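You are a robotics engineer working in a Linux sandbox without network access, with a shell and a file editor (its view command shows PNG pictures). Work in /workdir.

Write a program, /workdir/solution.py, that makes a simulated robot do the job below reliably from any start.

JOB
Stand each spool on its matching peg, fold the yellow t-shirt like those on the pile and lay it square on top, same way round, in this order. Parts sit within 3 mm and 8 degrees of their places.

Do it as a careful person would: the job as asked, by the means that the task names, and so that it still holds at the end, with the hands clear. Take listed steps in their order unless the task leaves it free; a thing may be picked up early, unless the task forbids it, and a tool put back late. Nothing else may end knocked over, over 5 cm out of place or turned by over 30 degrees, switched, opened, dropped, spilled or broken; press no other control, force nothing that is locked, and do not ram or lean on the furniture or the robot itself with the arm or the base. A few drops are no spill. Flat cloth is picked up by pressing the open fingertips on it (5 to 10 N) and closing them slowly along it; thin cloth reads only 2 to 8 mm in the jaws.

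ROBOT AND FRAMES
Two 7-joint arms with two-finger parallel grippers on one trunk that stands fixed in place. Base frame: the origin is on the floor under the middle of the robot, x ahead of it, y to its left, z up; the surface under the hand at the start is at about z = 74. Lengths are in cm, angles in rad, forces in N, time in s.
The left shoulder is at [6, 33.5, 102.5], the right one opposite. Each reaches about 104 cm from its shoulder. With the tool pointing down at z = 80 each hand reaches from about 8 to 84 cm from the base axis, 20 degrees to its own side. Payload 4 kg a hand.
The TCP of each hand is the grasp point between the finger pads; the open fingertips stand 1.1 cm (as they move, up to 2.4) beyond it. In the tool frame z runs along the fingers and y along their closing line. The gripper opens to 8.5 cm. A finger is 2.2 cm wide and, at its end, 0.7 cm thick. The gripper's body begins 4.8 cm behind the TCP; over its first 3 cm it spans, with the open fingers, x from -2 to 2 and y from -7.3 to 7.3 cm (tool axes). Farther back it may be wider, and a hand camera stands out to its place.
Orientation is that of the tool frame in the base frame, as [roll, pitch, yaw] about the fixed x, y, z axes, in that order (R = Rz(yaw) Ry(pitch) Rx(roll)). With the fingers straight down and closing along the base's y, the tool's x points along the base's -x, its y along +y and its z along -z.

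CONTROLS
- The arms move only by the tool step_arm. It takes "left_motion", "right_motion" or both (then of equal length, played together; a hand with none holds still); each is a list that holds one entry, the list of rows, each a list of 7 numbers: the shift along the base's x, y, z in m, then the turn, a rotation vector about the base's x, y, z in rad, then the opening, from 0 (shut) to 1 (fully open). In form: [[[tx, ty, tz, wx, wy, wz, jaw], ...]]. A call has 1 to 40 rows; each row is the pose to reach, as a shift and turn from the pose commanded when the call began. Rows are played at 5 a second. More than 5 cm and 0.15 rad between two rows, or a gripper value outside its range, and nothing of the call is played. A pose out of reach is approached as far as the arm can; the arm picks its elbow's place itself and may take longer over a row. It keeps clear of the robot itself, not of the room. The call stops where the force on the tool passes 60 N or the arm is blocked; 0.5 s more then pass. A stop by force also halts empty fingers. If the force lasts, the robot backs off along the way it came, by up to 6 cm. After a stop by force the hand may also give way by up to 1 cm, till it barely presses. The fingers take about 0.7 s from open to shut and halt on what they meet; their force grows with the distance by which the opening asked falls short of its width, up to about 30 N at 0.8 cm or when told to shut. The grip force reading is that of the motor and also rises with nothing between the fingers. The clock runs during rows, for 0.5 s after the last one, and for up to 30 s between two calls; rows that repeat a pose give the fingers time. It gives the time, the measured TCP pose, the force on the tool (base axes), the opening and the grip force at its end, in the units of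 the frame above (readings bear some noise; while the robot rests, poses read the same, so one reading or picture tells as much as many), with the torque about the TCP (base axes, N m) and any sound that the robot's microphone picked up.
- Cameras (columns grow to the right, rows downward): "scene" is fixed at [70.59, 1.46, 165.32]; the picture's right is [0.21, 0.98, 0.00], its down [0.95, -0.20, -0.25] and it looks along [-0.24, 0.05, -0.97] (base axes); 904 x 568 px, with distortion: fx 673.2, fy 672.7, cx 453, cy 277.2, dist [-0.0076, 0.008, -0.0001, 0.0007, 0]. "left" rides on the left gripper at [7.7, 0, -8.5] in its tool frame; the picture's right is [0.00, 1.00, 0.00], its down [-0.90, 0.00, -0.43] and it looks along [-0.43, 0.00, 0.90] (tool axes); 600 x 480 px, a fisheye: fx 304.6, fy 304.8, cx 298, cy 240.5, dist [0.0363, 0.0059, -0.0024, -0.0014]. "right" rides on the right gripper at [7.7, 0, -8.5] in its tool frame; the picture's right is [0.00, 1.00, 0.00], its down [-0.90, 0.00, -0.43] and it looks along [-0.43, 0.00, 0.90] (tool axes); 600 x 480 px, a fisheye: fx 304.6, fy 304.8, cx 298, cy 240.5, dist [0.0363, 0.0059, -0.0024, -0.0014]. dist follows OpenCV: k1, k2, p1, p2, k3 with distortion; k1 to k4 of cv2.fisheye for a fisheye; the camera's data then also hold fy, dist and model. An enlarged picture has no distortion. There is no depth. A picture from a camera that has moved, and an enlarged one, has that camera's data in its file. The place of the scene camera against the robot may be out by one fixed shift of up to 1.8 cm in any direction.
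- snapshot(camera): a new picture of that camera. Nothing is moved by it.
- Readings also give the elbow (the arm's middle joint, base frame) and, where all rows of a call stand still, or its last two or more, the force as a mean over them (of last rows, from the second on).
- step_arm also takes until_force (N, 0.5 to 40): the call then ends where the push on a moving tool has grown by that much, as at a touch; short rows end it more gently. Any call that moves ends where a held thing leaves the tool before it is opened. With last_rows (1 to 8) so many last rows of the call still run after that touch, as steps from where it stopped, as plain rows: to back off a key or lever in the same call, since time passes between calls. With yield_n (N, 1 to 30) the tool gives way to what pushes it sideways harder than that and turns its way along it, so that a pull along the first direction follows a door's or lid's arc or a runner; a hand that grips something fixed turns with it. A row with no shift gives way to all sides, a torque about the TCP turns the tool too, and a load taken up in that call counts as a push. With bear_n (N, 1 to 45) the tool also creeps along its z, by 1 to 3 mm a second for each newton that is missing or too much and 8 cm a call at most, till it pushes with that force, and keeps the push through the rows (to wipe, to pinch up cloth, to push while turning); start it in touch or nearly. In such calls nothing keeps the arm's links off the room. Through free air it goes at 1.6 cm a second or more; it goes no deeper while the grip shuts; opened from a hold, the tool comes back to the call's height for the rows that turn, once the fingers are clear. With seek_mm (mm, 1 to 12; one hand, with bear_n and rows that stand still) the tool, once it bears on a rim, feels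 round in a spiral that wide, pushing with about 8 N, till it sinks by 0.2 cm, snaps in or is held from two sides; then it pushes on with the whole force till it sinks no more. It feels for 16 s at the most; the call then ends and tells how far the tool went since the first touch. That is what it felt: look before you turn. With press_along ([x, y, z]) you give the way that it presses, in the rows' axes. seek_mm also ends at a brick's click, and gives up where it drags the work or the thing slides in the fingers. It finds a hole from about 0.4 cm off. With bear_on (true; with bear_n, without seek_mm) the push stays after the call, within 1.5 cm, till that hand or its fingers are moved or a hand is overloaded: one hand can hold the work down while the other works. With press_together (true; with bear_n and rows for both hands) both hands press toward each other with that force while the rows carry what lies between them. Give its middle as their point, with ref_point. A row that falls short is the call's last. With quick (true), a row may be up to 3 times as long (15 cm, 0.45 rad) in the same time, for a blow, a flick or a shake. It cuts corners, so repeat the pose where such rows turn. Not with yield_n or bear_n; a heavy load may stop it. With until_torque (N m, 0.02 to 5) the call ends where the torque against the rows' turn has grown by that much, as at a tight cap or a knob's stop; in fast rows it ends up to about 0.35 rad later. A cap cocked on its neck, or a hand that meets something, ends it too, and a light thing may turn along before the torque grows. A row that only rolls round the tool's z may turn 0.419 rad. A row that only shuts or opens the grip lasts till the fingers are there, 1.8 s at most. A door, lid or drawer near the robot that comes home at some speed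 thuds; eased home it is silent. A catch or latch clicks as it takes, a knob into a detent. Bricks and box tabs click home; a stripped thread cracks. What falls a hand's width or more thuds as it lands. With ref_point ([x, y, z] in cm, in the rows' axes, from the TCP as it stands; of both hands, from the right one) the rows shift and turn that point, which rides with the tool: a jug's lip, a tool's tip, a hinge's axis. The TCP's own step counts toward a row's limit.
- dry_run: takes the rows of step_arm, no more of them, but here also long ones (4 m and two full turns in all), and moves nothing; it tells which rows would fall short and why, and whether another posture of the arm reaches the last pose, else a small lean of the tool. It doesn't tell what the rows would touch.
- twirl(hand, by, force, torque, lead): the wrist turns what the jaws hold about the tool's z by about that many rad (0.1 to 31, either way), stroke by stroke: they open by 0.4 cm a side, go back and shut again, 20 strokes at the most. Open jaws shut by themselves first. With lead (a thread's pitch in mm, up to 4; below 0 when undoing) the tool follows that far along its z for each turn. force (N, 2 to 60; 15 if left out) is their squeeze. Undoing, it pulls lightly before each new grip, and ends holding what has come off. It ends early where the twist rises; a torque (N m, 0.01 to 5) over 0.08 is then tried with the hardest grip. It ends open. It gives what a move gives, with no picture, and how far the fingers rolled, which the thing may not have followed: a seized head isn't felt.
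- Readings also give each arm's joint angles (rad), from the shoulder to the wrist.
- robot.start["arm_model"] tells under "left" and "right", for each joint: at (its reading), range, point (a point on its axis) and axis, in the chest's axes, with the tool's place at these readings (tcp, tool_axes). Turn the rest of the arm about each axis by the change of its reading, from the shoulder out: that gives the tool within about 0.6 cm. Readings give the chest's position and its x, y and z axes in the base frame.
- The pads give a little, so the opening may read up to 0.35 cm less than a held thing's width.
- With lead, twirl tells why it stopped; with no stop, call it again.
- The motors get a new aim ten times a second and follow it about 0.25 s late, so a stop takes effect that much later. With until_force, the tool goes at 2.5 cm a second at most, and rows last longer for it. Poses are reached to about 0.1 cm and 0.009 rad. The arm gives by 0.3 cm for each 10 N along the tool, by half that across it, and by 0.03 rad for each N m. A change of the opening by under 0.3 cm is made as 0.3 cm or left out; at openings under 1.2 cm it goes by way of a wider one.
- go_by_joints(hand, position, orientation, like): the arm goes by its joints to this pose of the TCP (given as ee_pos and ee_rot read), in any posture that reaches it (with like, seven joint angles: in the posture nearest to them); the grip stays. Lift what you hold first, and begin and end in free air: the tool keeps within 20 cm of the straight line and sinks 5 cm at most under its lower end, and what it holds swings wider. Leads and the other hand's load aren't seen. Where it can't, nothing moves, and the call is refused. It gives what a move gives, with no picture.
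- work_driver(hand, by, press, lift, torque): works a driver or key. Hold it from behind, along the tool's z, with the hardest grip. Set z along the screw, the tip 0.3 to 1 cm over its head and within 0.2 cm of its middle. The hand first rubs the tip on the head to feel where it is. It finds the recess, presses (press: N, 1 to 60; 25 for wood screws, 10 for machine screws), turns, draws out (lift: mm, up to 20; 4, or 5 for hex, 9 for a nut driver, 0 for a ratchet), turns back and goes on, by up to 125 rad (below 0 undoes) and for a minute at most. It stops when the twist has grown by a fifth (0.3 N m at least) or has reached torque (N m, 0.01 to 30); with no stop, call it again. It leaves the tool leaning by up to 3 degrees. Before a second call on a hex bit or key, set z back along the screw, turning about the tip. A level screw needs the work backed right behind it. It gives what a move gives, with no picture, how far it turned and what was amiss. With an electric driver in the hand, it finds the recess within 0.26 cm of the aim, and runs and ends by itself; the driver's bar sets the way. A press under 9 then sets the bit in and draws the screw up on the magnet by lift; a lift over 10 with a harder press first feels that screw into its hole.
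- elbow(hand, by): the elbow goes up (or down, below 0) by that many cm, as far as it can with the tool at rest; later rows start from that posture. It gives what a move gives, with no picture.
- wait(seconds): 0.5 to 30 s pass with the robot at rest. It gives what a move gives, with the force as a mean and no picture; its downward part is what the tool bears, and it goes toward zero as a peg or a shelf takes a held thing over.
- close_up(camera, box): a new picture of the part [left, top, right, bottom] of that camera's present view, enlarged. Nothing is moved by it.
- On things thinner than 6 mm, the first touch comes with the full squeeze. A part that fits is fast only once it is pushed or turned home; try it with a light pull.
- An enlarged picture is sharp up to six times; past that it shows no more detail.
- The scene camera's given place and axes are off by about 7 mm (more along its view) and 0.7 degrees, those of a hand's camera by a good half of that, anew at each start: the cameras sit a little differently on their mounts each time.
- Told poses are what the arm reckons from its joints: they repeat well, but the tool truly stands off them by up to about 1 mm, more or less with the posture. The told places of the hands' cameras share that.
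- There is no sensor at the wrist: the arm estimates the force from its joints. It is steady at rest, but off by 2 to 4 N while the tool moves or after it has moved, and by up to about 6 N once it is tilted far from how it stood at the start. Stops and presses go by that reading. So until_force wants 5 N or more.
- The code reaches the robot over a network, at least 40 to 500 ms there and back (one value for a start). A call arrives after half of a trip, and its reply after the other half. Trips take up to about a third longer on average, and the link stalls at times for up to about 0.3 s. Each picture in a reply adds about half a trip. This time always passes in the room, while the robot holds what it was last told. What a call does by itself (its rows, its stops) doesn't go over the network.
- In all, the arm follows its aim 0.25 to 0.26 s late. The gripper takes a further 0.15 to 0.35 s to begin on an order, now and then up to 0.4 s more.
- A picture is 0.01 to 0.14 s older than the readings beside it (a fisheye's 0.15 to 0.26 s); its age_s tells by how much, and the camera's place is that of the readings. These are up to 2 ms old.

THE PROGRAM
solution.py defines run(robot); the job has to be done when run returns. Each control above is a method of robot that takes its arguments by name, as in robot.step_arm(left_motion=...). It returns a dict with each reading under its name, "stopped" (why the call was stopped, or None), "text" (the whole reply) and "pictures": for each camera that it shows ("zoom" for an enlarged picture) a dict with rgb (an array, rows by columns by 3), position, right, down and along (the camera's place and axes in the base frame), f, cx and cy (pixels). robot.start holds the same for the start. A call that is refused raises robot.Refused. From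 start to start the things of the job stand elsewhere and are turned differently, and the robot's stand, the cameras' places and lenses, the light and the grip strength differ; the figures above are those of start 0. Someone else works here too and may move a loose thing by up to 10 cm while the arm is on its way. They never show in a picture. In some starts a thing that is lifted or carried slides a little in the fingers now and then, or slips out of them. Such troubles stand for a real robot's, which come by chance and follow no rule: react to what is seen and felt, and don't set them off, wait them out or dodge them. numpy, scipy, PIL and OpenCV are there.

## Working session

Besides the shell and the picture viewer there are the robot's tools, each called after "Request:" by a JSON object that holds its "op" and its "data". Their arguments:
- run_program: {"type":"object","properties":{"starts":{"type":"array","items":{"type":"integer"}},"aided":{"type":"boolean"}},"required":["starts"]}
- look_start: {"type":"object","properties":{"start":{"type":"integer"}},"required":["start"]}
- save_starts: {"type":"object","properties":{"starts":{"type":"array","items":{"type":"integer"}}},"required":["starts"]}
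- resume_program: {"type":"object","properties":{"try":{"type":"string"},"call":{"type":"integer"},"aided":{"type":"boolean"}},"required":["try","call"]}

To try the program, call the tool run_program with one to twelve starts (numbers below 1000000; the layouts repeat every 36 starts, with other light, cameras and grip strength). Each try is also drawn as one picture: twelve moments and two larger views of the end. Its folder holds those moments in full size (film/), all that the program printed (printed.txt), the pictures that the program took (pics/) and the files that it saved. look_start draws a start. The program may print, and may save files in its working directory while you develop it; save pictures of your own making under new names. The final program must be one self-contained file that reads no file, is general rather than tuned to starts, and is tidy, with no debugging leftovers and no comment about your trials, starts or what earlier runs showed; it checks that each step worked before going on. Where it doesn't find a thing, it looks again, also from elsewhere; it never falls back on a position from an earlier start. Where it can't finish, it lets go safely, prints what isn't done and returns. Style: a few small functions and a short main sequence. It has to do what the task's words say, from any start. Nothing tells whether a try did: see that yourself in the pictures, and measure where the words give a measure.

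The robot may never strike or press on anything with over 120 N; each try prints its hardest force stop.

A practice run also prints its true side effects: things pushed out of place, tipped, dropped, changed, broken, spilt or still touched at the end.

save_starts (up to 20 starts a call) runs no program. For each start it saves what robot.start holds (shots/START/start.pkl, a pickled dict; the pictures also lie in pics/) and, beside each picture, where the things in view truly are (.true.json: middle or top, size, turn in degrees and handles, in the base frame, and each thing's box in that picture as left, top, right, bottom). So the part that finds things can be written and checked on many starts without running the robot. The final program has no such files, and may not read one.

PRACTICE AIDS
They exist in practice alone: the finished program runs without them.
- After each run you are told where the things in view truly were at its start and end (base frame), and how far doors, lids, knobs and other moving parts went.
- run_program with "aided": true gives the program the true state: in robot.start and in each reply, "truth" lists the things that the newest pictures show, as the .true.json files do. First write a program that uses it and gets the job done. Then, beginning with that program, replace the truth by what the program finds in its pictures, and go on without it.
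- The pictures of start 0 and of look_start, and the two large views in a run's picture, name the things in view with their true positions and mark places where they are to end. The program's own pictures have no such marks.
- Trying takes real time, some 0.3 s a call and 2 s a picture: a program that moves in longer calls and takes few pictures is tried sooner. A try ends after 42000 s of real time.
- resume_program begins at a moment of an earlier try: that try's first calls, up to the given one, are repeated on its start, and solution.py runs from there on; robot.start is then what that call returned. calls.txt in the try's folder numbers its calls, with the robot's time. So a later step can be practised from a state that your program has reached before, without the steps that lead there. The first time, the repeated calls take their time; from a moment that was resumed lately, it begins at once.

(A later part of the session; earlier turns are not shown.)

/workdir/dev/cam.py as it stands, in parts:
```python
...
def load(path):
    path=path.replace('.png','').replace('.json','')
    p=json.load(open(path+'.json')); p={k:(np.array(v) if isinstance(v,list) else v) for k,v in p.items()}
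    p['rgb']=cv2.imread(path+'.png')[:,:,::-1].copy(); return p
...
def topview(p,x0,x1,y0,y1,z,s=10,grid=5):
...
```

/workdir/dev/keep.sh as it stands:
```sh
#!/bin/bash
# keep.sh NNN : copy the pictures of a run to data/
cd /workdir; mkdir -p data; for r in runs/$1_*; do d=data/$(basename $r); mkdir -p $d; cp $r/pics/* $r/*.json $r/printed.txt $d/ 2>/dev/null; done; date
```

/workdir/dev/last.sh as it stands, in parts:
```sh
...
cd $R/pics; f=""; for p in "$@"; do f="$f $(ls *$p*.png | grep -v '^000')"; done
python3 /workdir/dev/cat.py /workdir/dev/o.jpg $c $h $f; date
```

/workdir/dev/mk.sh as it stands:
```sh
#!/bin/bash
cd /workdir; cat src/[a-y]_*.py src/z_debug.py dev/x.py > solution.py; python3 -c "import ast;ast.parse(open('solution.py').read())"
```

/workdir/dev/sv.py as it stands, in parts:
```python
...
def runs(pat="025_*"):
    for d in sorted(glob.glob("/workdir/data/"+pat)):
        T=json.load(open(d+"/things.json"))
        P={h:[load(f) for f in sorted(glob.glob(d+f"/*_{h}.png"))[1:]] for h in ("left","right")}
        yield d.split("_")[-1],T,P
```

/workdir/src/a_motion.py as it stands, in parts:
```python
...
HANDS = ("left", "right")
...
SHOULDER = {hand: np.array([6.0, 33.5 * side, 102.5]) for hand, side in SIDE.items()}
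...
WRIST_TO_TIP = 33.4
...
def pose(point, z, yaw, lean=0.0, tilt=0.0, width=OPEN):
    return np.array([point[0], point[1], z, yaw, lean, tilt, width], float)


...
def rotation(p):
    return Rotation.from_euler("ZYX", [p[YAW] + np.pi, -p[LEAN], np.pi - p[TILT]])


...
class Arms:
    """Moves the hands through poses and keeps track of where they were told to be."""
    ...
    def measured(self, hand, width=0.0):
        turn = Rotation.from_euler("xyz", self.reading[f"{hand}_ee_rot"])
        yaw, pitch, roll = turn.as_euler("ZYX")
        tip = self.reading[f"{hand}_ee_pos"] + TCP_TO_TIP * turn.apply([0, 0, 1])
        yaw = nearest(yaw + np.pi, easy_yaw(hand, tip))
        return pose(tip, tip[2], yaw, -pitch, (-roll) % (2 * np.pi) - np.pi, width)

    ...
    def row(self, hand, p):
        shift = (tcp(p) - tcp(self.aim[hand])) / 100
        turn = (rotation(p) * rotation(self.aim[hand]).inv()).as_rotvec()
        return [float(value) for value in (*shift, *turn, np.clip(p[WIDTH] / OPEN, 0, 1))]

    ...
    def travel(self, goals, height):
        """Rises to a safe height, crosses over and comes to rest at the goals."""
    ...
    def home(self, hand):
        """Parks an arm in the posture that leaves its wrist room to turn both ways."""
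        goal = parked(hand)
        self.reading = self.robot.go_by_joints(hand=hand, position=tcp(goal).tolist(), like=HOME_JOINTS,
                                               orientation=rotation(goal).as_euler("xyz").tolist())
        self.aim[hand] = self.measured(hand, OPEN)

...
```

Request:
{"op": "run_program", "data": {"starts": [7,23,15], "aided": true}}

```text
start 7: the program ran to its end; ended at 318 s after 153 calls; force stops 0; side effects: none; picture: runs/028_start7/film.png
truly, at the start (base frame, cm): red spool middle [56.0, 7.6, 76.0], turned -67.0 degrees; white spool middle [64.9, 13.3, 76.0], turned -54.0 degrees; blue spool middle [54.1, 14.2, 76.0], turned 58.0 degrees; orange spool middle [50.2, 31.0, 76.0], turned -147.0 degrees; green spool middle [77.7, 12.5, 76.0], turned -150.0 degrees; yellow t-shirt middle [67.5, -15.0, 74.2], its own corners (two of the hem, then the upper outer ends) [[47.0, -30.0, 74.2], [47.0, 0.1, 74.3], [77.6, 8.1, 74.3], [77.6, -38.0, 74.3]], the middle of its top edge [85.5, -15.0, 74.2], 100% lying open; spool holder middle [64.0, 24.5, 76.3], turned 0.0 degrees; folded green t-shirt middle [59.0, -51.8, 77.0], turned -110.0 degrees
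truly, at the end (base frame, cm): red spool middle [54.8, 24.6, 77.6], turned -36.0 degrees; white spool middle [59.4, 24.6, 77.6], turned -36.0 degrees; blue spool middle [64.0, 24.6, 77.6], turned 79.0 degrees; orange spool middle [68.6, 24.5, 77.6], turned -144.0 degrees; green spool middle [73.3, 24.6, 77.6], turned -134.0 degrees; yellow t-shirt middle [58.8, -51.7, 79.3], its own corners (two of the hem, then the upper outer ends) [[67.6, -50.7, 79.0], [65.2, -56.0, 79.9], [62.8, -48.6, 80.1], [64.1, -48.9, 79.0]], the middle of its top edge [67.6, -56.3, 79.2], 26% lying open; folded green t-shirt middle [61.9, -52.9, 77.0], turned -108.0 degrees; folded blue t-shirt middle [60.4, -51.9, 75.0], turned -113.0 degrees; spool holder middle [64.0, 24.6, 76.3], turned 0.0 degrees
 c [0.8, 0.1, 0.2] top 74.8 neck [18.8, 0.1, 0.2] corners [-19.8, -14.8, 0.2] [-19.7, 15.3, 0.3] [10.9, 23.2, 0.3] [10.8, -22.9, 0.3]
pinch [0.36, 0.4] [5.4, 2.0] [0.5, 0.44]
shirt 1 [66.71, -15.2] -1.02 [7.37, 1.0, 9.69, 11.05] extent [-19.92, -22.55] [19.31, 8.96]
   T c [0.6, -2.1, 0.4] top 75.8 neck [18.7, 1.0, 0.2] corners [-19.6, -14.6, 0.2] [-19.4, 2.8, 1.7] [10.1, -4.4, 1.2] [11.2, -22.1, 0.3]
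pinch [0.36, 0.36] [5.5, 3.6] [0.39, 0.3]
shirt 2 [66.55, -15.58] 0.39 [11.39, 7.88, 1.0, 10.73] extent [-19.89, -8.81] [19.4, 8.7]
   T c [0.8, 0.1, 0.6] top 76.1 neck [18.7, 0.3, 0.2] corners [-19.1, -3.0, 1.8] [-19.2, 2.8, 1.7] [10.0, -4.9, 1.2] [10.7, 4.0, 1.6]
steered [66.74, -5.0] -180.0 [2.6, 1.2]
shirt 2 [66.47, -5.11] -179.09 [11.3, 7.81, 1.07, 11.02] extent [-19.98, -8.78] [19.46, 8.74]
   T c [0.5, -0.2, 0.6] top 76.1 neck [18.4, 0.2, 0.2] corners [-19.2, -3.6, 1.8] [-19.5, 2.3, 1.7] [9.8, -5.2, 1.0] [10.5, 3.8, 1.5]
pinch [0.44, 0.61] [7.0, 4.1] [-0.35, -0.35]
shirt 3 [57.89, -4.33] 3.85 [10.9, 11.71, 8.83, 1.03] extent [-9.65, -8.99] [10.51, 8.88]
   T c [-0.4, 0.1, 1.3] top 78.0 neck [8.9, -1.7, 0.4] corners [7.1, 3.7, 1.4] [7.2, -2.2, 1.5] [2.0, 4.1, 2.1] [3.5, 4.5, 1.2]
folded [57.86, -4.37] 4.05 misfit 1.35 print [-2.37, -0.12] extent [-9.48, -8.81] [10.23, 8.55]
   T c [-0.4, 0.1, 1.3] top 78.0 neck [8.9, -1.7, 0.4] corners [7.1, 3.7, 1.4] [7.2, -2.1, 1.5] [2.0, 4.1, 2.1] [3.6, 4.5, 1.2]
folded [58.63, -52.0] -19.61 misfit 1.29 print [-3.35, -0.14] extent [-9.35, -8.47] [9.57, 8.52]
   T c [-17.1, 44.6, 1.3] top 78.0 neck [-7.9, 46.7, 0.4] corners [-11.7, 50.8, 1.4] [-9.3, 45.5, 1.5] [-16.5, 49.2, 2.1] [-15.3, 50.2, 1.2]
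folded [58.5, -51.83] -18.93 misfit 1.26 print [-3.09, -0.19] extent [-9.3, -8.54] [9.57, 8.58]
   T c [-16.4, 44.6, 1.3] top 78.0 neck [-7.1, 46.6, 0.4] corners [-10.9, 50.9, 1.4] [-8.5, 45.5, 1.5] [-15.7, 49.3, 2.1] [-14.5, 50.3, 1.2]
slid 0.45 2.0
folded [82.88, -59.32] -15.09 misfit 1.28 print [-2.33, -0.48] extent [-9.41, -8.82] [10.0, 8.55]
   T c [-0.3, 0.0, 1.2] top 77.7 neck [9.0, -1.6, 0.3] corners [7.3, 3.8, 1.2] [7.2, -2.2, 1.5] [2.2, 4.1, 2.2] [3.7, 4.5, 1.2]
scoop 0.4 7.5 0.0 0.55
drawn 0.4 1.6
folded [59.2, -52.13] -20.37 misfit 1.37 print [-3.2, -0.56] extent [-9.11, -8.68] [9.64, 8.52]
   T c [-0.5, 0.3, 5.3] top 81.6 neck [9.3, -1.0, 5.2] corners [7.4, 4.3, 5.0] [7.0, -1.5, 5.9] [2.1, 4.6, 6.1] [3.5, 4.7, 5.0]
FINAL [0.76, -0.05] -1.44
Done: the spools are on their pegs and the folded shirt is on the pile.

start 23: the program ran to its end; ended at 364 s after 175 calls; force stops 0; side effects: none; picture: runs/028_start23/film.png
truly, at the start (base frame, cm): red spool middle [58.6, -4.8, 76.0], turned 122.0 degrees; white spool middle [55.9, 5.2, 76.0], turned -102.0 degrees; blue spool middle [60.2, 21.8, 76.0], turned -160.0 degrees; orange spool middle [71.5, 3.3, 76.0], turned -176.0 degrees; green spool middle [62.5, 1.6, 76.0], turned 98.0 degrees; yellow t-shirt middle [72.5, -25.0, 74.2], its own corners (two of the hem, then the upper outer ends) [[52.0, -40.1, 74.2], [52.0, -9.9, 74.3], [82.6, -2.0, 74.3], [82.6, -48.0, 74.3]], the middle of its top edge [90.5, -25.0, 74.2], 100% lying open; spool holder middle [69.0, 14.5, 76.3], turned 0.0 degrees
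truly, at the end (base frame, cm): red spool middle [60.2, 14.4, 77.6], turned 157.0 degrees; white spool middle [64.7, 14.4, 77.6], turned -72.0 degrees; blue spool middle [69.4, 14.4, 77.6], turned -155.0 degrees; orange spool middle [73.9, 14.4, 77.6], turned -150.0 degrees; green spool middle [78.6, 14.5, 77.6], turned 127.0 degrees; yellow t-shirt middle [76.2, -60.8, 79.4], its own corners (two of the hem, then the upper outer ends) [[80.9, -52.2, 79.1], [85.6, -58.7, 78.8], [76.0, -55.8, 80.2], [76.3, -54.2, 79.0]], the middle of its top edge [83.7, -55.8, 79.7], 27% lying open
20.16, -22.52] [19.39, 8.96]
   T c [0.5, -2.1, 0.4] top 75.9 neck [18.5, 1.0, 0.2] corners [-19.6, -14.7, 0.2] [-19.8, 3.4, 1.9] [9.6, -4.5, 1.1] [11.1, -22.2, 0.2]
steered [71.97, -11.6] 0.0 [2.5, 2.7]
shirt 1 [71.85, -11.6] -0.26 [7.44, 1.0, 9.65, 11.11] extent [-20.13, -22.35] [19.33, 8.93]
   T c [0.6, -2.1, 0.4] top 75.9 neck [18.5, 1.1, 0.2] corners [-19.5, -14.7, 0.2] [-19.8, 3.5, 1.9] [9.8, -4.5, 1.1] [11.0, -22.0, 0.3]
pinch [0.45, 0.38] [3.5, 3.0] [0.39, 0.35]
shirt 2 [71.66, -11.72] 1.43 [11.26, 7.77, 0.92, 10.77] extent [-19.92, -8.86] [19.33, 8.84]
   T c [0.6, -0.1, 0.6] top 76.0 neck [18.6, 0.4, 0.2] corners [-18.8, -3.1, 1.6] [-19.6, 3.4, 1.9] [9.6, -4.9, 1.1] [10.7, 3.5, 1.7]
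steered [71.97, -11.6] -180.0 [1.5, 1.6]
shirt 2 [72.13, -11.23] -176.87 [12.1, 7.98, 1.59, 10.52] extent [-20.3, -8.96] [19.68, 8.55]
   T c [0.7, 0.0, 0.7] top 76.4 neck [18.6, 0.3, 0.2] corners [-18.5, -2.5, 1.6] [-19.4, 3.0, 2.4] [9.7, -5.1, 0.9] [11.0, 3.5, 1.6]
pinch [0.51, 0.61] [7.4, 5.8] [-0.35, -0.35]
shirt 3 [63.62, -11.89] 4.57 [12.48, 11.68, 8.86, 1.41] extent [-9.55, -9.18] [10.06, 9.21]
   T c [-0.3, 0.4, 1.3] top 78.3 neck [8.0, -0.8, 0.8] corners [7.5, 3.3, 1.5] [7.8, -3.4, 1.2] [1.9, 4.7, 2.4] [3.4, 5.2, 0.9]
folded [63.47, -11.96] 4.37 misfit 1.74 print [-2.45, 0.21] extent [-9.34, -8.91] [10.01, 8.93]
   T c [-0.1, 0.5, 1.3] top 78.3 neck [8.2, -0.7, 0.8] corners [7.6, 3.4, 1.5] [8.0, -3.4, 1.2] [2.0, 4.7, 2.4] [3.5, 5.3, 0.9]
folded [74.6, -62.98] 35.23 misfit 4.7 print [-2.75, -0.55] extent [-9.03, -8.82] [9.59, 8.46]
   T c [20.5, 48.6, 1.3] top 78.3 neck [27.0, 43.3, 0.8] corners [28.6, 47.1, 1.5] [25.5, 41.1, 1.2] [24.5, 51.1, 2.4] [26.1, 50.8, 0.9]
folded [75.11, -63.05] 31.81 misfit 1.21 print [-3.26, -0.33] extent [-9.38, -8.62] [9.52, 8.76]
   T c [17.1, 50.0, 1.3] top 78.3 neck [24.0, 45.2, 0.8] corners [25.4, 49.0, 1.5] [22.6, 42.9, 1.2] [21.0, 52.8, 2.4] [22.6, 52.6, 0.9]
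slid 0.63 0.9
folded [96.75, -49.31] 31.8 misfit 1.54 print [-2.55, 0.1] extent [-9.23, -8.92] [10.14, 8.93]
   T c [-0.1, 0.4, 1.2] top 78.1 neck [8.7, -0.5, 0.7] corners [7.6, 3.6, 1.4] [8.0, -3.4, 1.1] [2.1, 4.6, 2.2] [3.5, 5.4, 0.9]
scoop 0.32 8.7 -0.13 0.68
drawn 0.32 1.2
folded [76.47, -61.18] 42.45 misfit 1.87 print [-3.61, 0.53] extent [-9.32, -9.4] [9.62, 9.0]
   T c [0.1, 0.5, 5.4] top 82.4 neck [9.0, -0.9, 5.7] corners [9.3, 3.6, 5.1] [8.4, -4.3, 4.8] [3.3, 4.3, 6.2] [4.6, 5.3, 5.0]
FINAL [2.15, 0.87] 10.64
Not finished: the shirt isn't square on the pile.

start 15: the program ran to its end; ended at 347 s after 160 calls; force stops 0; side effects: none; picture: runs/028_start15/film.png
truly, at the start (base frame, cm): red spool middle [61.1, -9.2, 76.0], turned -167.0 degrees; white spool middle [69.3, 0.3, 76.0], turned 157.0 degrees; blue spool middle [46.9, 4.3, 76.0], turned -39.0 degrees; orange spool middle [49.3, -9.5, 76.0], turned 2.0 degrees; green spool middle [61.2, -3.0, 76.0], turned -85.0 degrees; yellow t-shirt middle [67.5, -30.0, 74.2], its own corners (two of the hem, then the upper outer ends) [[47.0, -45.0, 74.2], [47.0, -14.9, 74.3], [77.6, -6.9, 74.3], [77.6, -53.0, 74.3]], the middle of its top edge [85.5, -30.0, 74.2], 100% lying open; spool holder middle [64.0, 9.5, 76.3], turned 0.0 degrees
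truly, at the end (base frame, cm): red spool middle [54.8, 9.6, 77.6], turned -129.0 degrees; white spool middle [59.4, 9.6, 77.6], turned -180.0 degrees; blue spool middle [64.1, 9.5, 77.6], turned -2.0 degrees; orange spool middle [68.6, 9.5, 77.6], turned 46.0 degrees; green spool middle [73.3, 9.6, 77.6], turned -52.0 degrees; yellow t-shirt middle [66.7, -67.9, 79.3], its own corners (two of the hem, then the upper outer ends) [[76.4, -68.5, 79.0], [72.9, -75.4, 78.8], [70.6, -64.0, 80.1], [72.7, -65.7, 79.1]], the middle of its top edge [75.1, -72.3, 78.7], 27% lying open; folded green t-shirt middle [66.6, -67.9, 77.0], turned -113.0 degrees; folded blue t-shirt middle [66.9, -67.7, 75.0], turned -116.0 degrees
0.4, -2.3, 0.4] top 76.0 neck [18.5, 1.2, 0.2] corners [-19.6, -14.8, 0.2] [-20.1, 3.4, 1.6] [9.4, -5.5, 1.2] [11.2, -22.1, 0.2]
steered [66.98, -16.35] 0.0 [0.0, 1.1]
shirt 1 [67.0, -16.4] -0.17 [7.65, 1.0, 9.56, 11.12] extent [-20.23, -22.32] [19.59, 9.02]
   T c [0.4, -2.2, 0.4] top 76.0 neck [18.3, 1.3, 0.2] corners [-19.7, -14.8, 0.2] [-20.1, 3.5, 1.6] [9.3, -5.3, 1.3] [11.2, -21.9, 0.2]
pinch [0.37, 0.39] [3.0, 3.9] [0.53, 0.3]
shirt 2 [66.71, -16.81] 1.05 [11.36, 7.85, 1.21, 10.9] extent [-20.05, -8.82] [19.41, 8.92]
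   T c [0.6, -0.1, 0.7] top 76.1 neck [18.5, 0.6, 0.2] corners [-19.0, -3.3, 1.8] [-19.9, 3.4, 1.7] [9.3, -5.8, 1.2] [10.9, 3.6, 1.8]
steered [66.98, -16.35] -180.0 [-0.4, 1.4]
shirt 2 [67.23, -15.84] -176.08 [12.15, 7.88, 1.72, 10.63] extent [-20.35, -9.05] [19.85, 8.6]
   T c [0.8, 0.0, 0.7] top 76.1 neck [18.7, 0.4, 0.2] corners [-18.6, -2.5, 1.8] [-19.5, 3.0, 1.8] [9.4, -5.8, 1.1] [11.3, 3.6, 1.6]
pinch [0.6, 0.53] [3.4, 4.4] [-0.35, -0.35]
shirt 3 [58.2, -16.44] 3.96 [12.65, 11.79, 8.82, 1.6] extent [-9.61, -8.92] [10.35, 9.03]
   T c [-0.6, 0.4, 1.3] top 79.2 neck [7.2, 0.2, 3.6] corners [7.3, 3.3, 1.5] [8.1, -3.1, 0.9] [0.6, 5.5, 2.2] [3.3, 4.8, 1.3]
folded [58.14, -16.5] 4.31 misfit 1.8 print [-2.4, 0.06] extent [-9.45, -8.63] [10.07, 8.73]
   T c [-0.5, 0.4, 1.3] top 79.2 neck [7.3, 0.3, 3.6] corners [7.3, 3.4, 1.5] [8.2, -3.1, 0.9] [0.7, 5.6, 2.2] [3.4, 4.9, 1.3]
folded [66.24, -67.96] -22.21 misfit 1.26 print [-2.9, -0.32] extent [-9.35, -8.66] [9.61, 8.71]
   T c [-27.6, 44.7, 1.3] top 79.2 neck [-20.5, 48.1, 3.6] corners [-21.9, 50.9, 1.5] [-18.3, 45.4, 0.9] [-28.8, 49.9, 2.2] [-26.0, 50.5, 1.3]
folded [66.38, -68.05] -22.98 misfit 1.22 print [-3.22, -0.07] extent [-9.36, -8.62] [9.59, 8.67]
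   T c [-28.4, 44.4, 1.3] top 79.2 neck [-21.3, 47.8, 3.6] corners [-22.7, 50.6, 1.5] [-19.0, 45.2, 0.9] [-29.7, 49.5, 2.2] [-26.9, 50.1, 1.3]
slid 0.77 0.8
folded [90.31, -77.96] -19.86 misfit 1.27 print [-2.83, 0.03] extent [-9.56, -8.73] [10.27, 8.84]
   T c [-0.7, 0.7, 1.2] top 77.6 neck [9.4, 0.6, 0.2] corners [7.2, 3.5, 1.5] [7.9, -3.3, 0.8] [0.7, 5.6, 2.2] [3.4, 4.9, 1.4]
scoop 0.39 0.6 -0.0 0.57
drawn 0.37 1.8
folded [66.89, -68.47] -23.97 misfit 1.13 print [-3.37, -0.02] extent [-9.39, -8.85] [9.92, 9.16]
   T c [-0.4, 0.4, 5.3] top 81.6 neck [9.1, -0.2, 4.7] corners [8.7, 3.8, 5.0] [8.3, -3.9, 4.8] [1.6, 5.6, 6.1] [4.2, 4.9, 5.1]
FINAL [0.63, -0.19] -0.98
Done: the spools are on their pegs and the folded shirt is on the pile.
```

```bash
cd /workdir; dev/keep.sh 028; for r in runs/028*; do echo == $r; sed -n '/SPOOLS DONE/,$p' $r/printed.txt | cut -c1-260; done
```

```text
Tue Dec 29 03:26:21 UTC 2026
== runs/028_start15
SPOOLS DONE 158.9 {'left': array([ 1.31409112e-01,  1.22893409e-02, -1.02308611e+00,  4.72142418e-05,
       -3.74148821e-03,  2.34008778e-03]), 'right': array([ 0.25153061,  0.27837982,  0.03938174,  0.00558252, -0.00349888,
       -0.00246002])}
shirt 0 [66.98, -29.95] -0.16 [0.7, 9.53, 13.92, 14.73] extent [-19.96, -23.42] [19.44, 23.38]
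   T c [0.5, -0.0, 0.2] top 74.8 neck [18.5, 0.0, 0.2] corners [-19.9, -15.1, 0.2] [-20.0, 15.0, 0.3] [10.6, 23.1, 0.3] [10.7, -23.0, 0.3]
shirt 0 [66.98, -29.96] -0.07 [0.72, 9.46, 13.97, 14.7] extent [-19.82, -23.38] [19.4, 23.42]
   T c [0.5, -0.0, 0.2] top 74.8 neck [18.5, -0.0, 0.2] corners [-20.0, -15.1, 0.2] [-20.0, 15.0, 0.3] [10.6, 23.1, 0.3] [10.6, -23.0, 0.3]
pinch [0.39, 0.39] [3.4, 2.7] [0.5, 0.3]
shirt 1 [67.01, -29.83] -1.03 [7.66, 1.01, 9.87, 11.09] extent [-20.32, -22.36] [19.45, 9.06]
   T c [0.4, -2.3, 0.4] top 76.0 neck [18.5, 1.2, 0.2] corners [-19.6, -14.8, 0.2] [-20.1, 3.4, 1.6] [9.4, -5.5, 1.2] [11.2, -22.1, 0.2]
steered [66.98, -16.35] 0.0 [0.0, 1.1]
shirt 1 [67.0, -16.4] -0.17 [7.65, 1.0, 9.56, 11.12] extent [-20.23, -22.32] [19.59, 9.02]
   T c [0.4, -2.2, 0.4] top 76.0 neck [18.3, 1.3, 0.2] corners [-19.7, -14.8, 0.2] [-20.1, 3.5, 1.6] [9.3, -5.3, 1.3] [11.2, -21.9, 0.2]
pinch [0.37, 0.39] [3.0, 3.9] [0.53, 0.3]
shirt 2 [66.71, -16.81] 1.05 [11.36, 7.85, 1.21, 10.9] extent [-20.05, -8.82] [19.41, 8.92]
   T c [0.6, -0.1, 0.7] top 76.1 neck [18.5, 0.6, 0.2] corners [-19.0, -3.3, 1.8] [-19.9, 3.4, 1.7] [9.3, -5.8, 1.2] [10.9, 3.6, 1.8]
steered [66.98, -16.35] -180.0 [-0.4, 1.4]
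shirt 2 [67.23, -15.84] -176.08 [12.15, 7.88, 1.72, 10.63] extent [-20.35, -9.05] [19.85, 8.6]
   T c [0.8, 0.0, 0.7] top 76.1 neck [18.7, 0.4, 0.2] corners [-18.6, -2.5, 1.8] [-19.5, 3.0, 1.8] [9.4, -5.8, 1.1] [11.3, 3.6, 1.6]
pinch [0.6, 0.53] [3.4, 4.4] [-0.35, -0.35]
shirt 3 [58.2, -16.44] 3.96 [12.65, 11.79, 8.82, 1.6] extent [-9.61, -8.92] [10.35, 9.03]
   T c [-0.6, 0.4, 1.3] top 79.2 neck [7.2, 0.2, 3.6] corners [7.3, 3.3, 1.5] [8.1, -3.1, 0.9] [0.6, 5.5, 2.2] [3.3, 4.8, 1.3]
folded [58.14, -16.5] 4.31 misfit 1.8 print [-2.4, 0.06] extent [-9.45, -8.63] [10.07, 8.73]
   T c [-0.5, 0.4, 1.3] top 79.2 neck [7.3, 0.3, 3.6] corners [7.3, 3.4, 1.5] [8.2, -3.1, 0.9] [0.7, 5.6, 2.2] [3.4, 4.9, 1.3]
folded [66.24, -67.96] -22.21 misfit 1.26 print [-2.9, -0.32] extent [-9.35, -8.66] [9.61, 8.71]
   T c [-27.6, 44.7, 1.3] top 79.2 neck [-20.5, 48.1, 3.6] corners [-21.9, 50.9, 1.5] [-18.3, 45.4, 0.9] [-28.8, 49.9, 2.2] [-26.0, 50.5, 1.3]
folded [66.38, -68.05] -22.98 misfit 1.22 print [-3.22, -0.07] extent [-9.36, -8.62] [9.59, 8.67]
   T c [-28.4, 44.4, 1.3] top 79.2 neck [-21.3, 47.8, 3.6] corners [-22.7, 50.6, 1.5] [-19.0, 45.2, 0.9] [-29.7, 49.5, 2.2] [-26.9, 50.1, 1.3]
slid 0.77 0.8
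folded [90.31, -77.96] -19.86 misfit 1.27 print [-2.83, 0.03] extent [-9.56, -8.73] [10.27, 8.84]
   T c [-0.7, 0.7, 1.2] top 77.6 neck [9.4, 0.6, 0.2] corners [7.2, 3.5, 1.5] [7.9, -3.3, 0.8] [0.7, 5.6, 2.2] [3.4, 4.9, 1.4]
scoop 0.39 0.6 -0.0 0.57
drawn 0.37 1.8
folded [66.89, -68.47] -23.97 misfit 1.13 print [-3.37, -0.02] extent [-9.39, -8.85] [9.92, 9.16]
   T c [-0.4, 0.4, 5.3] top 81.6 neck [9.1, -0.2, 4.7] corners [8.7, 3.8, 5.0] [8.3, -3.9, 4.8] [1.6, 5.6, 6.1] [4.2, 4.9, 5.1]
FINAL [0.63, -0.19] -0.98
Done: the spools are on their pegs and the folded shirt is on the pile.
== runs/028_start23
SPOOLS DONE 178.6 {'left': array([ 5.62365728e-01, -3.74659581e-01, -2.90544911e-01,  2.04365256e-03,
        5.18515337e-04, -9.46171644e-04]), 'right': array([ 0.10014093, -0.0339744 , -0.29667626,  0.00363652, -0.00075858,
        0.00281241])}
shirt 0 [72.02, -25.0] 0.01 [0.72, 9.33, 13.9, 14.72] extent [-19.82, -23.4] [19.58, 23.4]
   T c [0.5, 0.0, 0.2] top 74.8 neck [18.5, -0.0, 0.2] corners [-20.0, -15.1, 0.2] [-20.0, 15.1, 0.3] [10.6, 23.0, 0.3] [10.6, -23.0, 0.3]
shirt 0 [71.97, -25.02] -0.02 [0.74, 9.54, 13.98, 14.67] extent [-19.75, -23.38] [19.45, 23.42]
   T c [0.5, 0.0, 0.2] top 74.8 neck [18.5, 0.0, 0.2] corners [-20.0, -15.1, 0.2] [-20.0, 15.1, 0.3] [10.6, 23.0, 0.3] [10.6, -23.0, 0.3]
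pinch [0.45, 0.38] [4.6, 1.9] [0.5, 0.41]
shirt 1 [71.85, -25.15] -0.89 [7.39, 0.97, 9.8, 11.23] extent [-20.16, -22.52] [19.39, 8.96]
   T c [0.5, -2.1, 0.4] top 75.9 neck [18.5, 1.0, 0.2] corners [-19.6, -14.7, 0.2] [-19.8, 3.4, 1.9] [9.6, -4.5, 1.1] [11.1, -22.2, 0.2]
steered [71.97, -11.6] 0.0 [2.5, 2.7]
shirt 1 [71.85, -11.6] -0.26 [7.44, 1.0, 9.65, 11.11] extent [-20.13, -22.35] [19.33, 8.93]
   T c [0.6, -2.1, 0.4] top 75.9 neck [18.5, 1.1, 0.2] corners [-19.5, -14.7, 0.2] [-19.8, 3.5, 1.9] [9.8, -4.5, 1.1] [11.0, -22.0, 0.3]
pinch [0.45, 0.38] [3.5, 3.0] [0.39, 0.35]
shirt 2 [71.66, -11.72] 1.43 [11.26, 7.77, 0.92, 10.77] extent [-19.92, -8.86] [19.33, 8.84]
   T c [0.6, -0.1, 0.6] top 76.0 neck [18.6, 0.4, 0.2] corners [-18.8, -3.1, 1.6] [-19.6, 3.4, 1.9] [9.6, -4.9, 1.1] [10.7, 3.5, 1.7]
steered [71.97, -11.6] -180.0 [1.5, 1.6]
shirt 2 [72.13, -11.23] -176.87 [12.1, 7.98, 1.59, 10.52] extent [-20.3, -8.96] [19.68, 8.55]
   T c [0.7, 0.0, 0.7] top 76.4 neck [18.6, 0.3, 0.2] corners [-18.5, -2.5, 1.6] [-19.4, 3.0, 2.4] [9.7, -5.1, 0.9] [11.0, 3.5, 1.6]
pinch [0.51, 0.61] [7.4, 5.8] [-0.35, -0.35]
shirt 3 [63.62, -11.89] 4.57 [12.48, 11.68, 8.86, 1.41] extent [-9.55, -9.18] [10.06, 9.21]
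   T c [-0.3, 0.4, 1.3] top 78.3 neck [8.0, -0.8, 0.8] corners [7.5, 3.3, 1.5] [7.8, -3.4, 1.2] [1.9, 4.7, 2.4] [3.4, 5.2, 0.9]
folded [63.47, -11.96] 4.37 misfit 1.74 print [-2.45, 0.21] extent [-9.34, -8.91] [10.01, 8.93]
   T c [-0.1, 0.5, 1.3] top 78.3 neck [8.2, -0.7, 0.8] corners [7.6, 3.4, 1.5] [8.0, -3.4, 1.2] [2.0, 4.7, 2.4] [3.5, 5.3, 0.9]
folded [74.6, -62.98] 35.23 misfit 4.7 print [-2.75, -0.55] extent [-9.03, -8.82] [9.59, 8.46]
   T c [20.5, 48.6, 1.3] top 78.3 neck [27.0, 43.3, 0.8] corners [28.6, 47.1, 1.5] [25.5, 41.1, 1.2] [24.5, 51.1, 2.4] [26.1, 50.8, 0.9]
folded [75.11, -63.05] 31.81 misfit 1.21 print [-3.26, -0.33] extent [-9.38, -8.62] [9.52, 8.76]
   T c [17.1, 50.0, 1.3] top 78.3 neck [24.0, 45.2, 0.8] corners [25.4, 49.0, 1.5] [22.6, 42.9, 1.2] [21.0, 52.8, 2.4] [22.6, 52.6, 0.9]
slid 0.63 0.9
folded [96.75, -49.31] 31.8 misfit 1.54 print [-2.55, 0.1] extent [-9.23, -8.92] [10.14, 8.93]
   T c [-0.1, 0.4, 1.2] top 78.1 neck [8.7, -0.5, 0.7] corners [7.6, 3.6, 1.4] [8.0, -3.4, 1.1] [2.1, 4.6, 2.2] [3.5, 5.4, 0.9]
scoop 0.32 8.7 -0.13 0.68
drawn 0.32 1.2
folded [76.47, -61.18] 42.45 misfit 1.87 print [-3.61, 0.53] extent [-9.32, -9.4] [9.62, 9.0]
   T c [0.1, 0.5, 5.4] top 82.4 neck [9.0, -0.9, 5.7] corners [9.3, 3.6, 5.1] [8.4, -4.3, 4.8] [3.3, 4.3, 6.2] [4.6, 5.3, 5.0]
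FINAL [2.15, 0.87] 10.64
Not finished: the shirt isn't square on the pile.
== runs/028_start7
SPOOLS DONE 157.3 {'left': array([ 0.21222643, -0.1295582 , -0.30205176, -0.00439525, -0.00943535,
       -0.0073885 ]), 'right': array([-0.1136811 , -0.32750531,  0.22603666,  0.00687175,  0.00222658,
        0.0041414 ])}
shirt 0 [66.78, -15.15] 0.13 [0.71, 9.48, 13.99, 14.71] extent [-19.81, -23.27] [19.43, 23.33]
   T c [0.7, 0.2, 0.2] top 74.8 neck [18.7, 0.1, 0.2] corners [-19.8, -14.8, 0.2] [-19.7, 15.3, 0.3] [10.9, 23.2, 0.3] [10.8, -22.9, 0.3]
shirt 0 [66.74, -15.12] 0.11 [0.7, 9.47, 13.99, 14.66] extent [-19.79, -23.25] [19.45, 23.35]
   T c [0.8, 0.1, 0.2] top 74.8 neck [18.8, 0.1, 0.2] corners [-19.8, -14.8, 0.2] [-19.7, 15.3, 0.3] [10.9, 23.2, 0.3] [10.8, -22.9, 0.3]
pinch [0.36, 0.4] [5.4, 2.0] [0.5, 0.44]
shirt 1 [66.71, -15.2] -1.02 [7.37, 1.0, 9.69, 11.05] extent [-19.92, -22.55] [19.31, 8.96]
   T c [0.6, -2.1, 0.4] top 75.8 neck [18.7, 1.0, 0.2] corners [-19.6, -14.6, 0.2] [-19.4, 2.8, 1.7] [10.1, -4.4, 1.2] [11.2, -22.1, 0.3]
pinch [0.36, 0.36] [5.5, 3.6] [0.39, 0.3]
shirt 2 [66.55, -15.58] 0.39 [11.39, 7.88, 1.0, 10.73] extent [-19.89, -8.81] [19.4, 8.7]
   T c [0.8, 0.1, 0.6] top 76.1 neck [18.7, 0.3, 0.2] corners [-19.1, -3.0, 1.8] [-19.2, 2.8, 1.7] [10.0, -4.9, 1.2] [10.7, 4.0, 1.6]
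steered [66.74, -5.0] -180.0 [2.6, 1.2]
shirt 2 [66.47, -5.11] -179.09 [11.3, 7.81, 1.07, 11.02] extent [-19.98, -8.78] [19.46, 8.74]
   T c [0.5, -0.2, 0.6] top 76.1 neck [18.4, 0.2, 0.2] corners [-19.2, -3.6, 1.8] [-19.5, 2.3, 1.7] [9.8, -5.2, 1.0] [10.5, 3.8, 1.5]
pinch [0.44, 0.61] [7.0, 4.1] [-0.35, -0.35]
shirt 3 [57.89, -4.33] 3.85 [10.9, 11.71, 8.83, 1.03] extent [-9.65, -8.99] [10.51, 8.88]
   T c [-0.4, 0.1, 1.3] top 78.0 neck [8.9, -1.7, 0.4] corners [7.1, 3.7, 1.4] [7.2, -2.2, 1.5] [2.0, 4.1, 2.1] [3.5, 4.5, 1.2]
folded [57.86, -4.37] 4.05 misfit 1.35 print [-2.37, -0.12] extent [-9.48, -8.81] [10.23, 8.55]
   T c [-0.4, 0.1, 1.3] top 78.0 neck [8.9, -1.7, 0.4] corners [7.1, 3.7, 1.4] [7.2, -2.1, 1.5] [2.0, 4.1, 2.1] [3.6, 4.5, 1.2]
folded [58.63, -52.0] -19.61 misfit 1.29 print [-3.35, -0.14] extent [-9.35, -8.47] [9.57, 8.52]
   T c [-17.1, 44.6, 1.3] top 78.0 neck [-7.9, 46.7, 0.4] corners [-11.7, 50.8, 1.4] [-9.3, 45.5, 1.5] [-16.5, 49.2, 2.1] [-15.3, 50.2, 1.2]
folded [58.5, -51.83] -18.93 misfit 1.26 print [-3.09, -0.19] extent [-9.3, -8.54] [9.57, 8.58]
   T c [-16.4, 44.6, 1.3] top 78.0 neck [-7.1, 46.6, 0.4] corners [-10.9, 50.9, 1.4] [-8.5, 45.5, 1.5] [-15.7, 49.3, 2.1] [-14.5, 50.3, 1.2]
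slid 0.45 2.0
folded [82.88, -59.32] -15.09 misfit 1.28 print [-2.33, -0.48] extent [-9.41, -8.82] [10.0, 8.55]
   T c [-0.3, 0.0, 1.2] top 77.7 neck [9.0, -1.6, 0.3] corners [7.3, 3.8, 1.2] [7.2, -2.2, 1.5] [2.2, 4.1, 2.2] [3.7, 4.5, 1.2]
scoop 0.4 7.5 0.0 0.55
drawn 0.4 1.6
folded [59.2, -52.13] -20.37 misfit 1.37 print [-3.2, -0.56] extent [-9.11, -8.68] [9.64, 8.52]
   T c [-0.5, 0.3, 5.3] top 81.6 neck [9.3, -1.0, 5.2] corners [7.4, 4.3, 5.0] [7.0, -1.5, 5.9] [2.1, 4.6, 6.1] [3.5, 4.7, 5.0]
FINAL [0.76, -0.05] -1.44
Done: the spools are on their pegs and the folded shirt is on the pile.
```

```bash
cd /workdir; ls runs/028_start7 runs/028_start7/film; ls runs/028_start7/pics | tail -30 | tr '\n' ' '; tail -22 runs/028_start7/calls.txt | cut -c1-160
```

```text
runs/028_start7:
calls.txt
film
film.png
pics
printed.txt
solution.py
things.json

runs/028_start7/film:
00_0s.png
01_21s.png
02_44s.png
03_71s.png
04_88s.png
05_108s.png
06_128s.png
07_154s.png
08_186s.png
09_238s.png
10_282s.png
11_318s.png
102_left.json 102_left.png 104_left.json 104_left.png 107_left.json 107_left.png 109_left.json 109_left.png 113_right.json 113_right.png 115_right.json 115_right.png 127_right.json 127_right.png 139_right.json 139_right.png 148_right.json 148_right.png 160_right.json 160_right.png 162_right.json 162_right.png 164_right.json 164_right.png 166_right.json 166_right.png 173_right.json 173_right.png 182_right.json 182_right.png 132 276.1 s step_arm
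133 276.3 s snapshot
134 277.9 s step_arm
135 278.1 s snapshot
136 282.1 s step_arm
137 283.7 s step_arm
138 289.0 s step_arm
139 290.1 s step_arm
140 292.5 s step_arm
141 292.6 s snapshot
142 296.5 s step_arm
143 297.8 s step_arm
144 301.2 s step_arm
145 305.9 s step_arm
146 307.2 s step_arm
147 309.4 s step_arm
148 312.7 s step_arm
149 312.8 s snapshot
150 313.8 s step_arm
151 315.1 s step_arm
152 316.0 s step_arm
153 317.7 s step_arm
```

View /workdir/runs/028_start7/film.png

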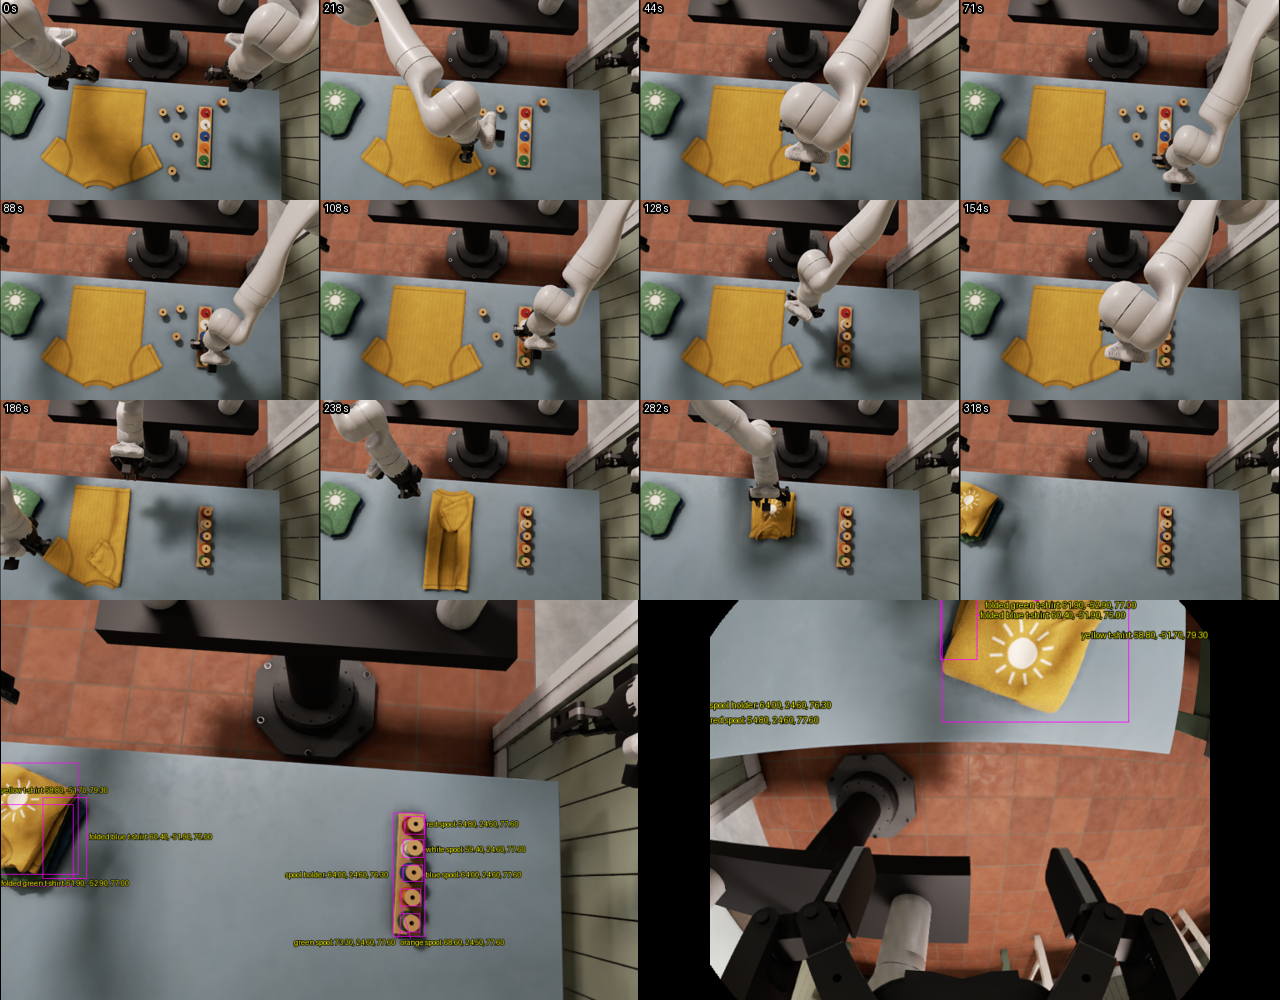

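```bash
cd /workdir; cat > dev/fin.py <<'E'
# fin.py pattern n : the last n right-hand pictures of each run, as top views round what they look at
import sys,glob
from dev.sv import *
from dev.cam import topview
pat,n=sys.argv[1],[int(v) for v in sys.argv[2].split(",")]
rows=[]
for d in sorted(glob.glob("/workdir/data/"+pat)):
    F=sorted(glob.glob(d+"/*_right.png")); row=[]
    for k in n:
        p=load(F[-k]); c=p["position"]+p["along"]*(77-p["position"][2])/p["along"][2]; c[0]+=3
        im=topview(p,c[0]-19,c[0]+19,c[1]-19,c[1]+19,77 if k>1 else 80,s=10,grid=0)[:380,:380]
        im=cv2.resize(im,(380,380)); cv2.putText(im,d.split("_")[-1]+" "+F[-k][-13:-10],(5,15),0,.5,(0,0,255),1); row.append(im)
    rows.append(np.hstack(row))
per=max(1,4//len(n))
while len(rows)%per: rows.append(rows[0]*0)
cv2.imwrite("/workdir/dev/o.jpg",np.vstack([np.hstack(rows[i:i+per]) for i in range(0,len(rows),per)]))
E
dev/py dev/fin.py '028_*' 5,3,2,1
```

```text
(no output)
```

View /workdir/dev/o.jpg

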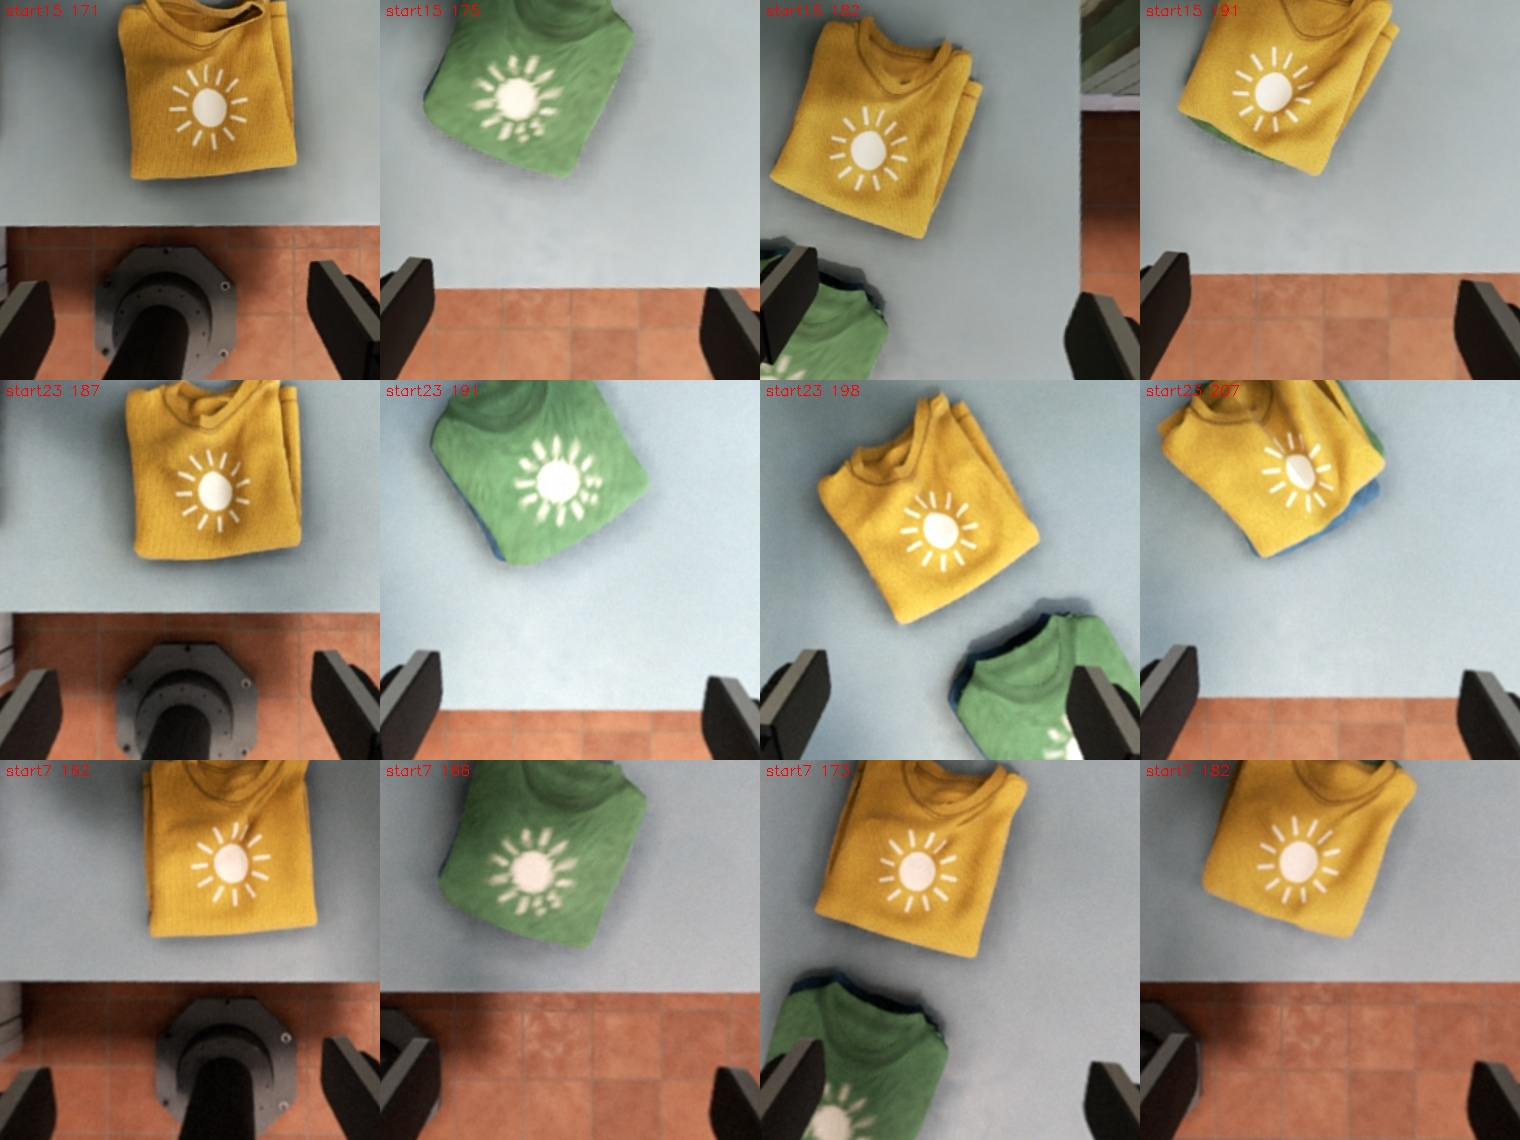

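```bash
cd /workdir; sed -i 's/c\[0\]+=3/c[0]+=9/' dev/fin.py; cat > dev/strip.py <<'E'
import sys,glob
from dev.sv import *
from dev.cam import topview
pat,n=sys.argv[1],[int(v) for v in sys.argv[2].split(",")]
rows=[]
for d in sorted(glob.glob("/workdir/data/"+pat)):
    F=sorted(glob.glob(d+"/*_right.png"))
    for k in n:
        p=load(F[-k]); c=p["position"]+[10,0,0]
        im=topview(p,c[0]-23,c[0]+23,c[1]-13,c[1]+13,75,s=10,grid=0)
        im=cv2.resize(im,(260,460)); cv2.putText(im,d.split("_")[-1]+" "+F[-k][-13:-10],(5,15),0,.5,(0,0,255),1); rows.append(im)
while len(rows)%6: rows.append(rows[0]*0)
cv2.imwrite("/workdir/dev/o.jpg",np.vstack([np.hstack(rows[i:i+6]) for i in range(0,len(rows),6)]))
E
dev/py dev/strip.py '028_*' 8,7
cp dev/x.py dev/x_full.py
cat > dev/x.py <<'E'

def run(robot):
    arms = Arms(robot)
    for hand in HANDS: arms.home(hand)
    for x in (88, 89, 90, 91, 92, 93):
        p = pose((x, -50), 80, -np.pi / 2 + .5, -.2, .55, 6)
        arms.travel({"right": p}, 80)
        w = p[:3] - WRIST_TO_TIP * rotation(p).apply([0, 0, 1])
        print(x, np.linalg.norm(w - SHOULDER["right"]).round(2), (arms.measured("right") - p)[:6].round(3), arms.reading["right_joint angles"], arms.reading["right_force"])
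E
dev/mk.sh
```

```text
(no output)
```

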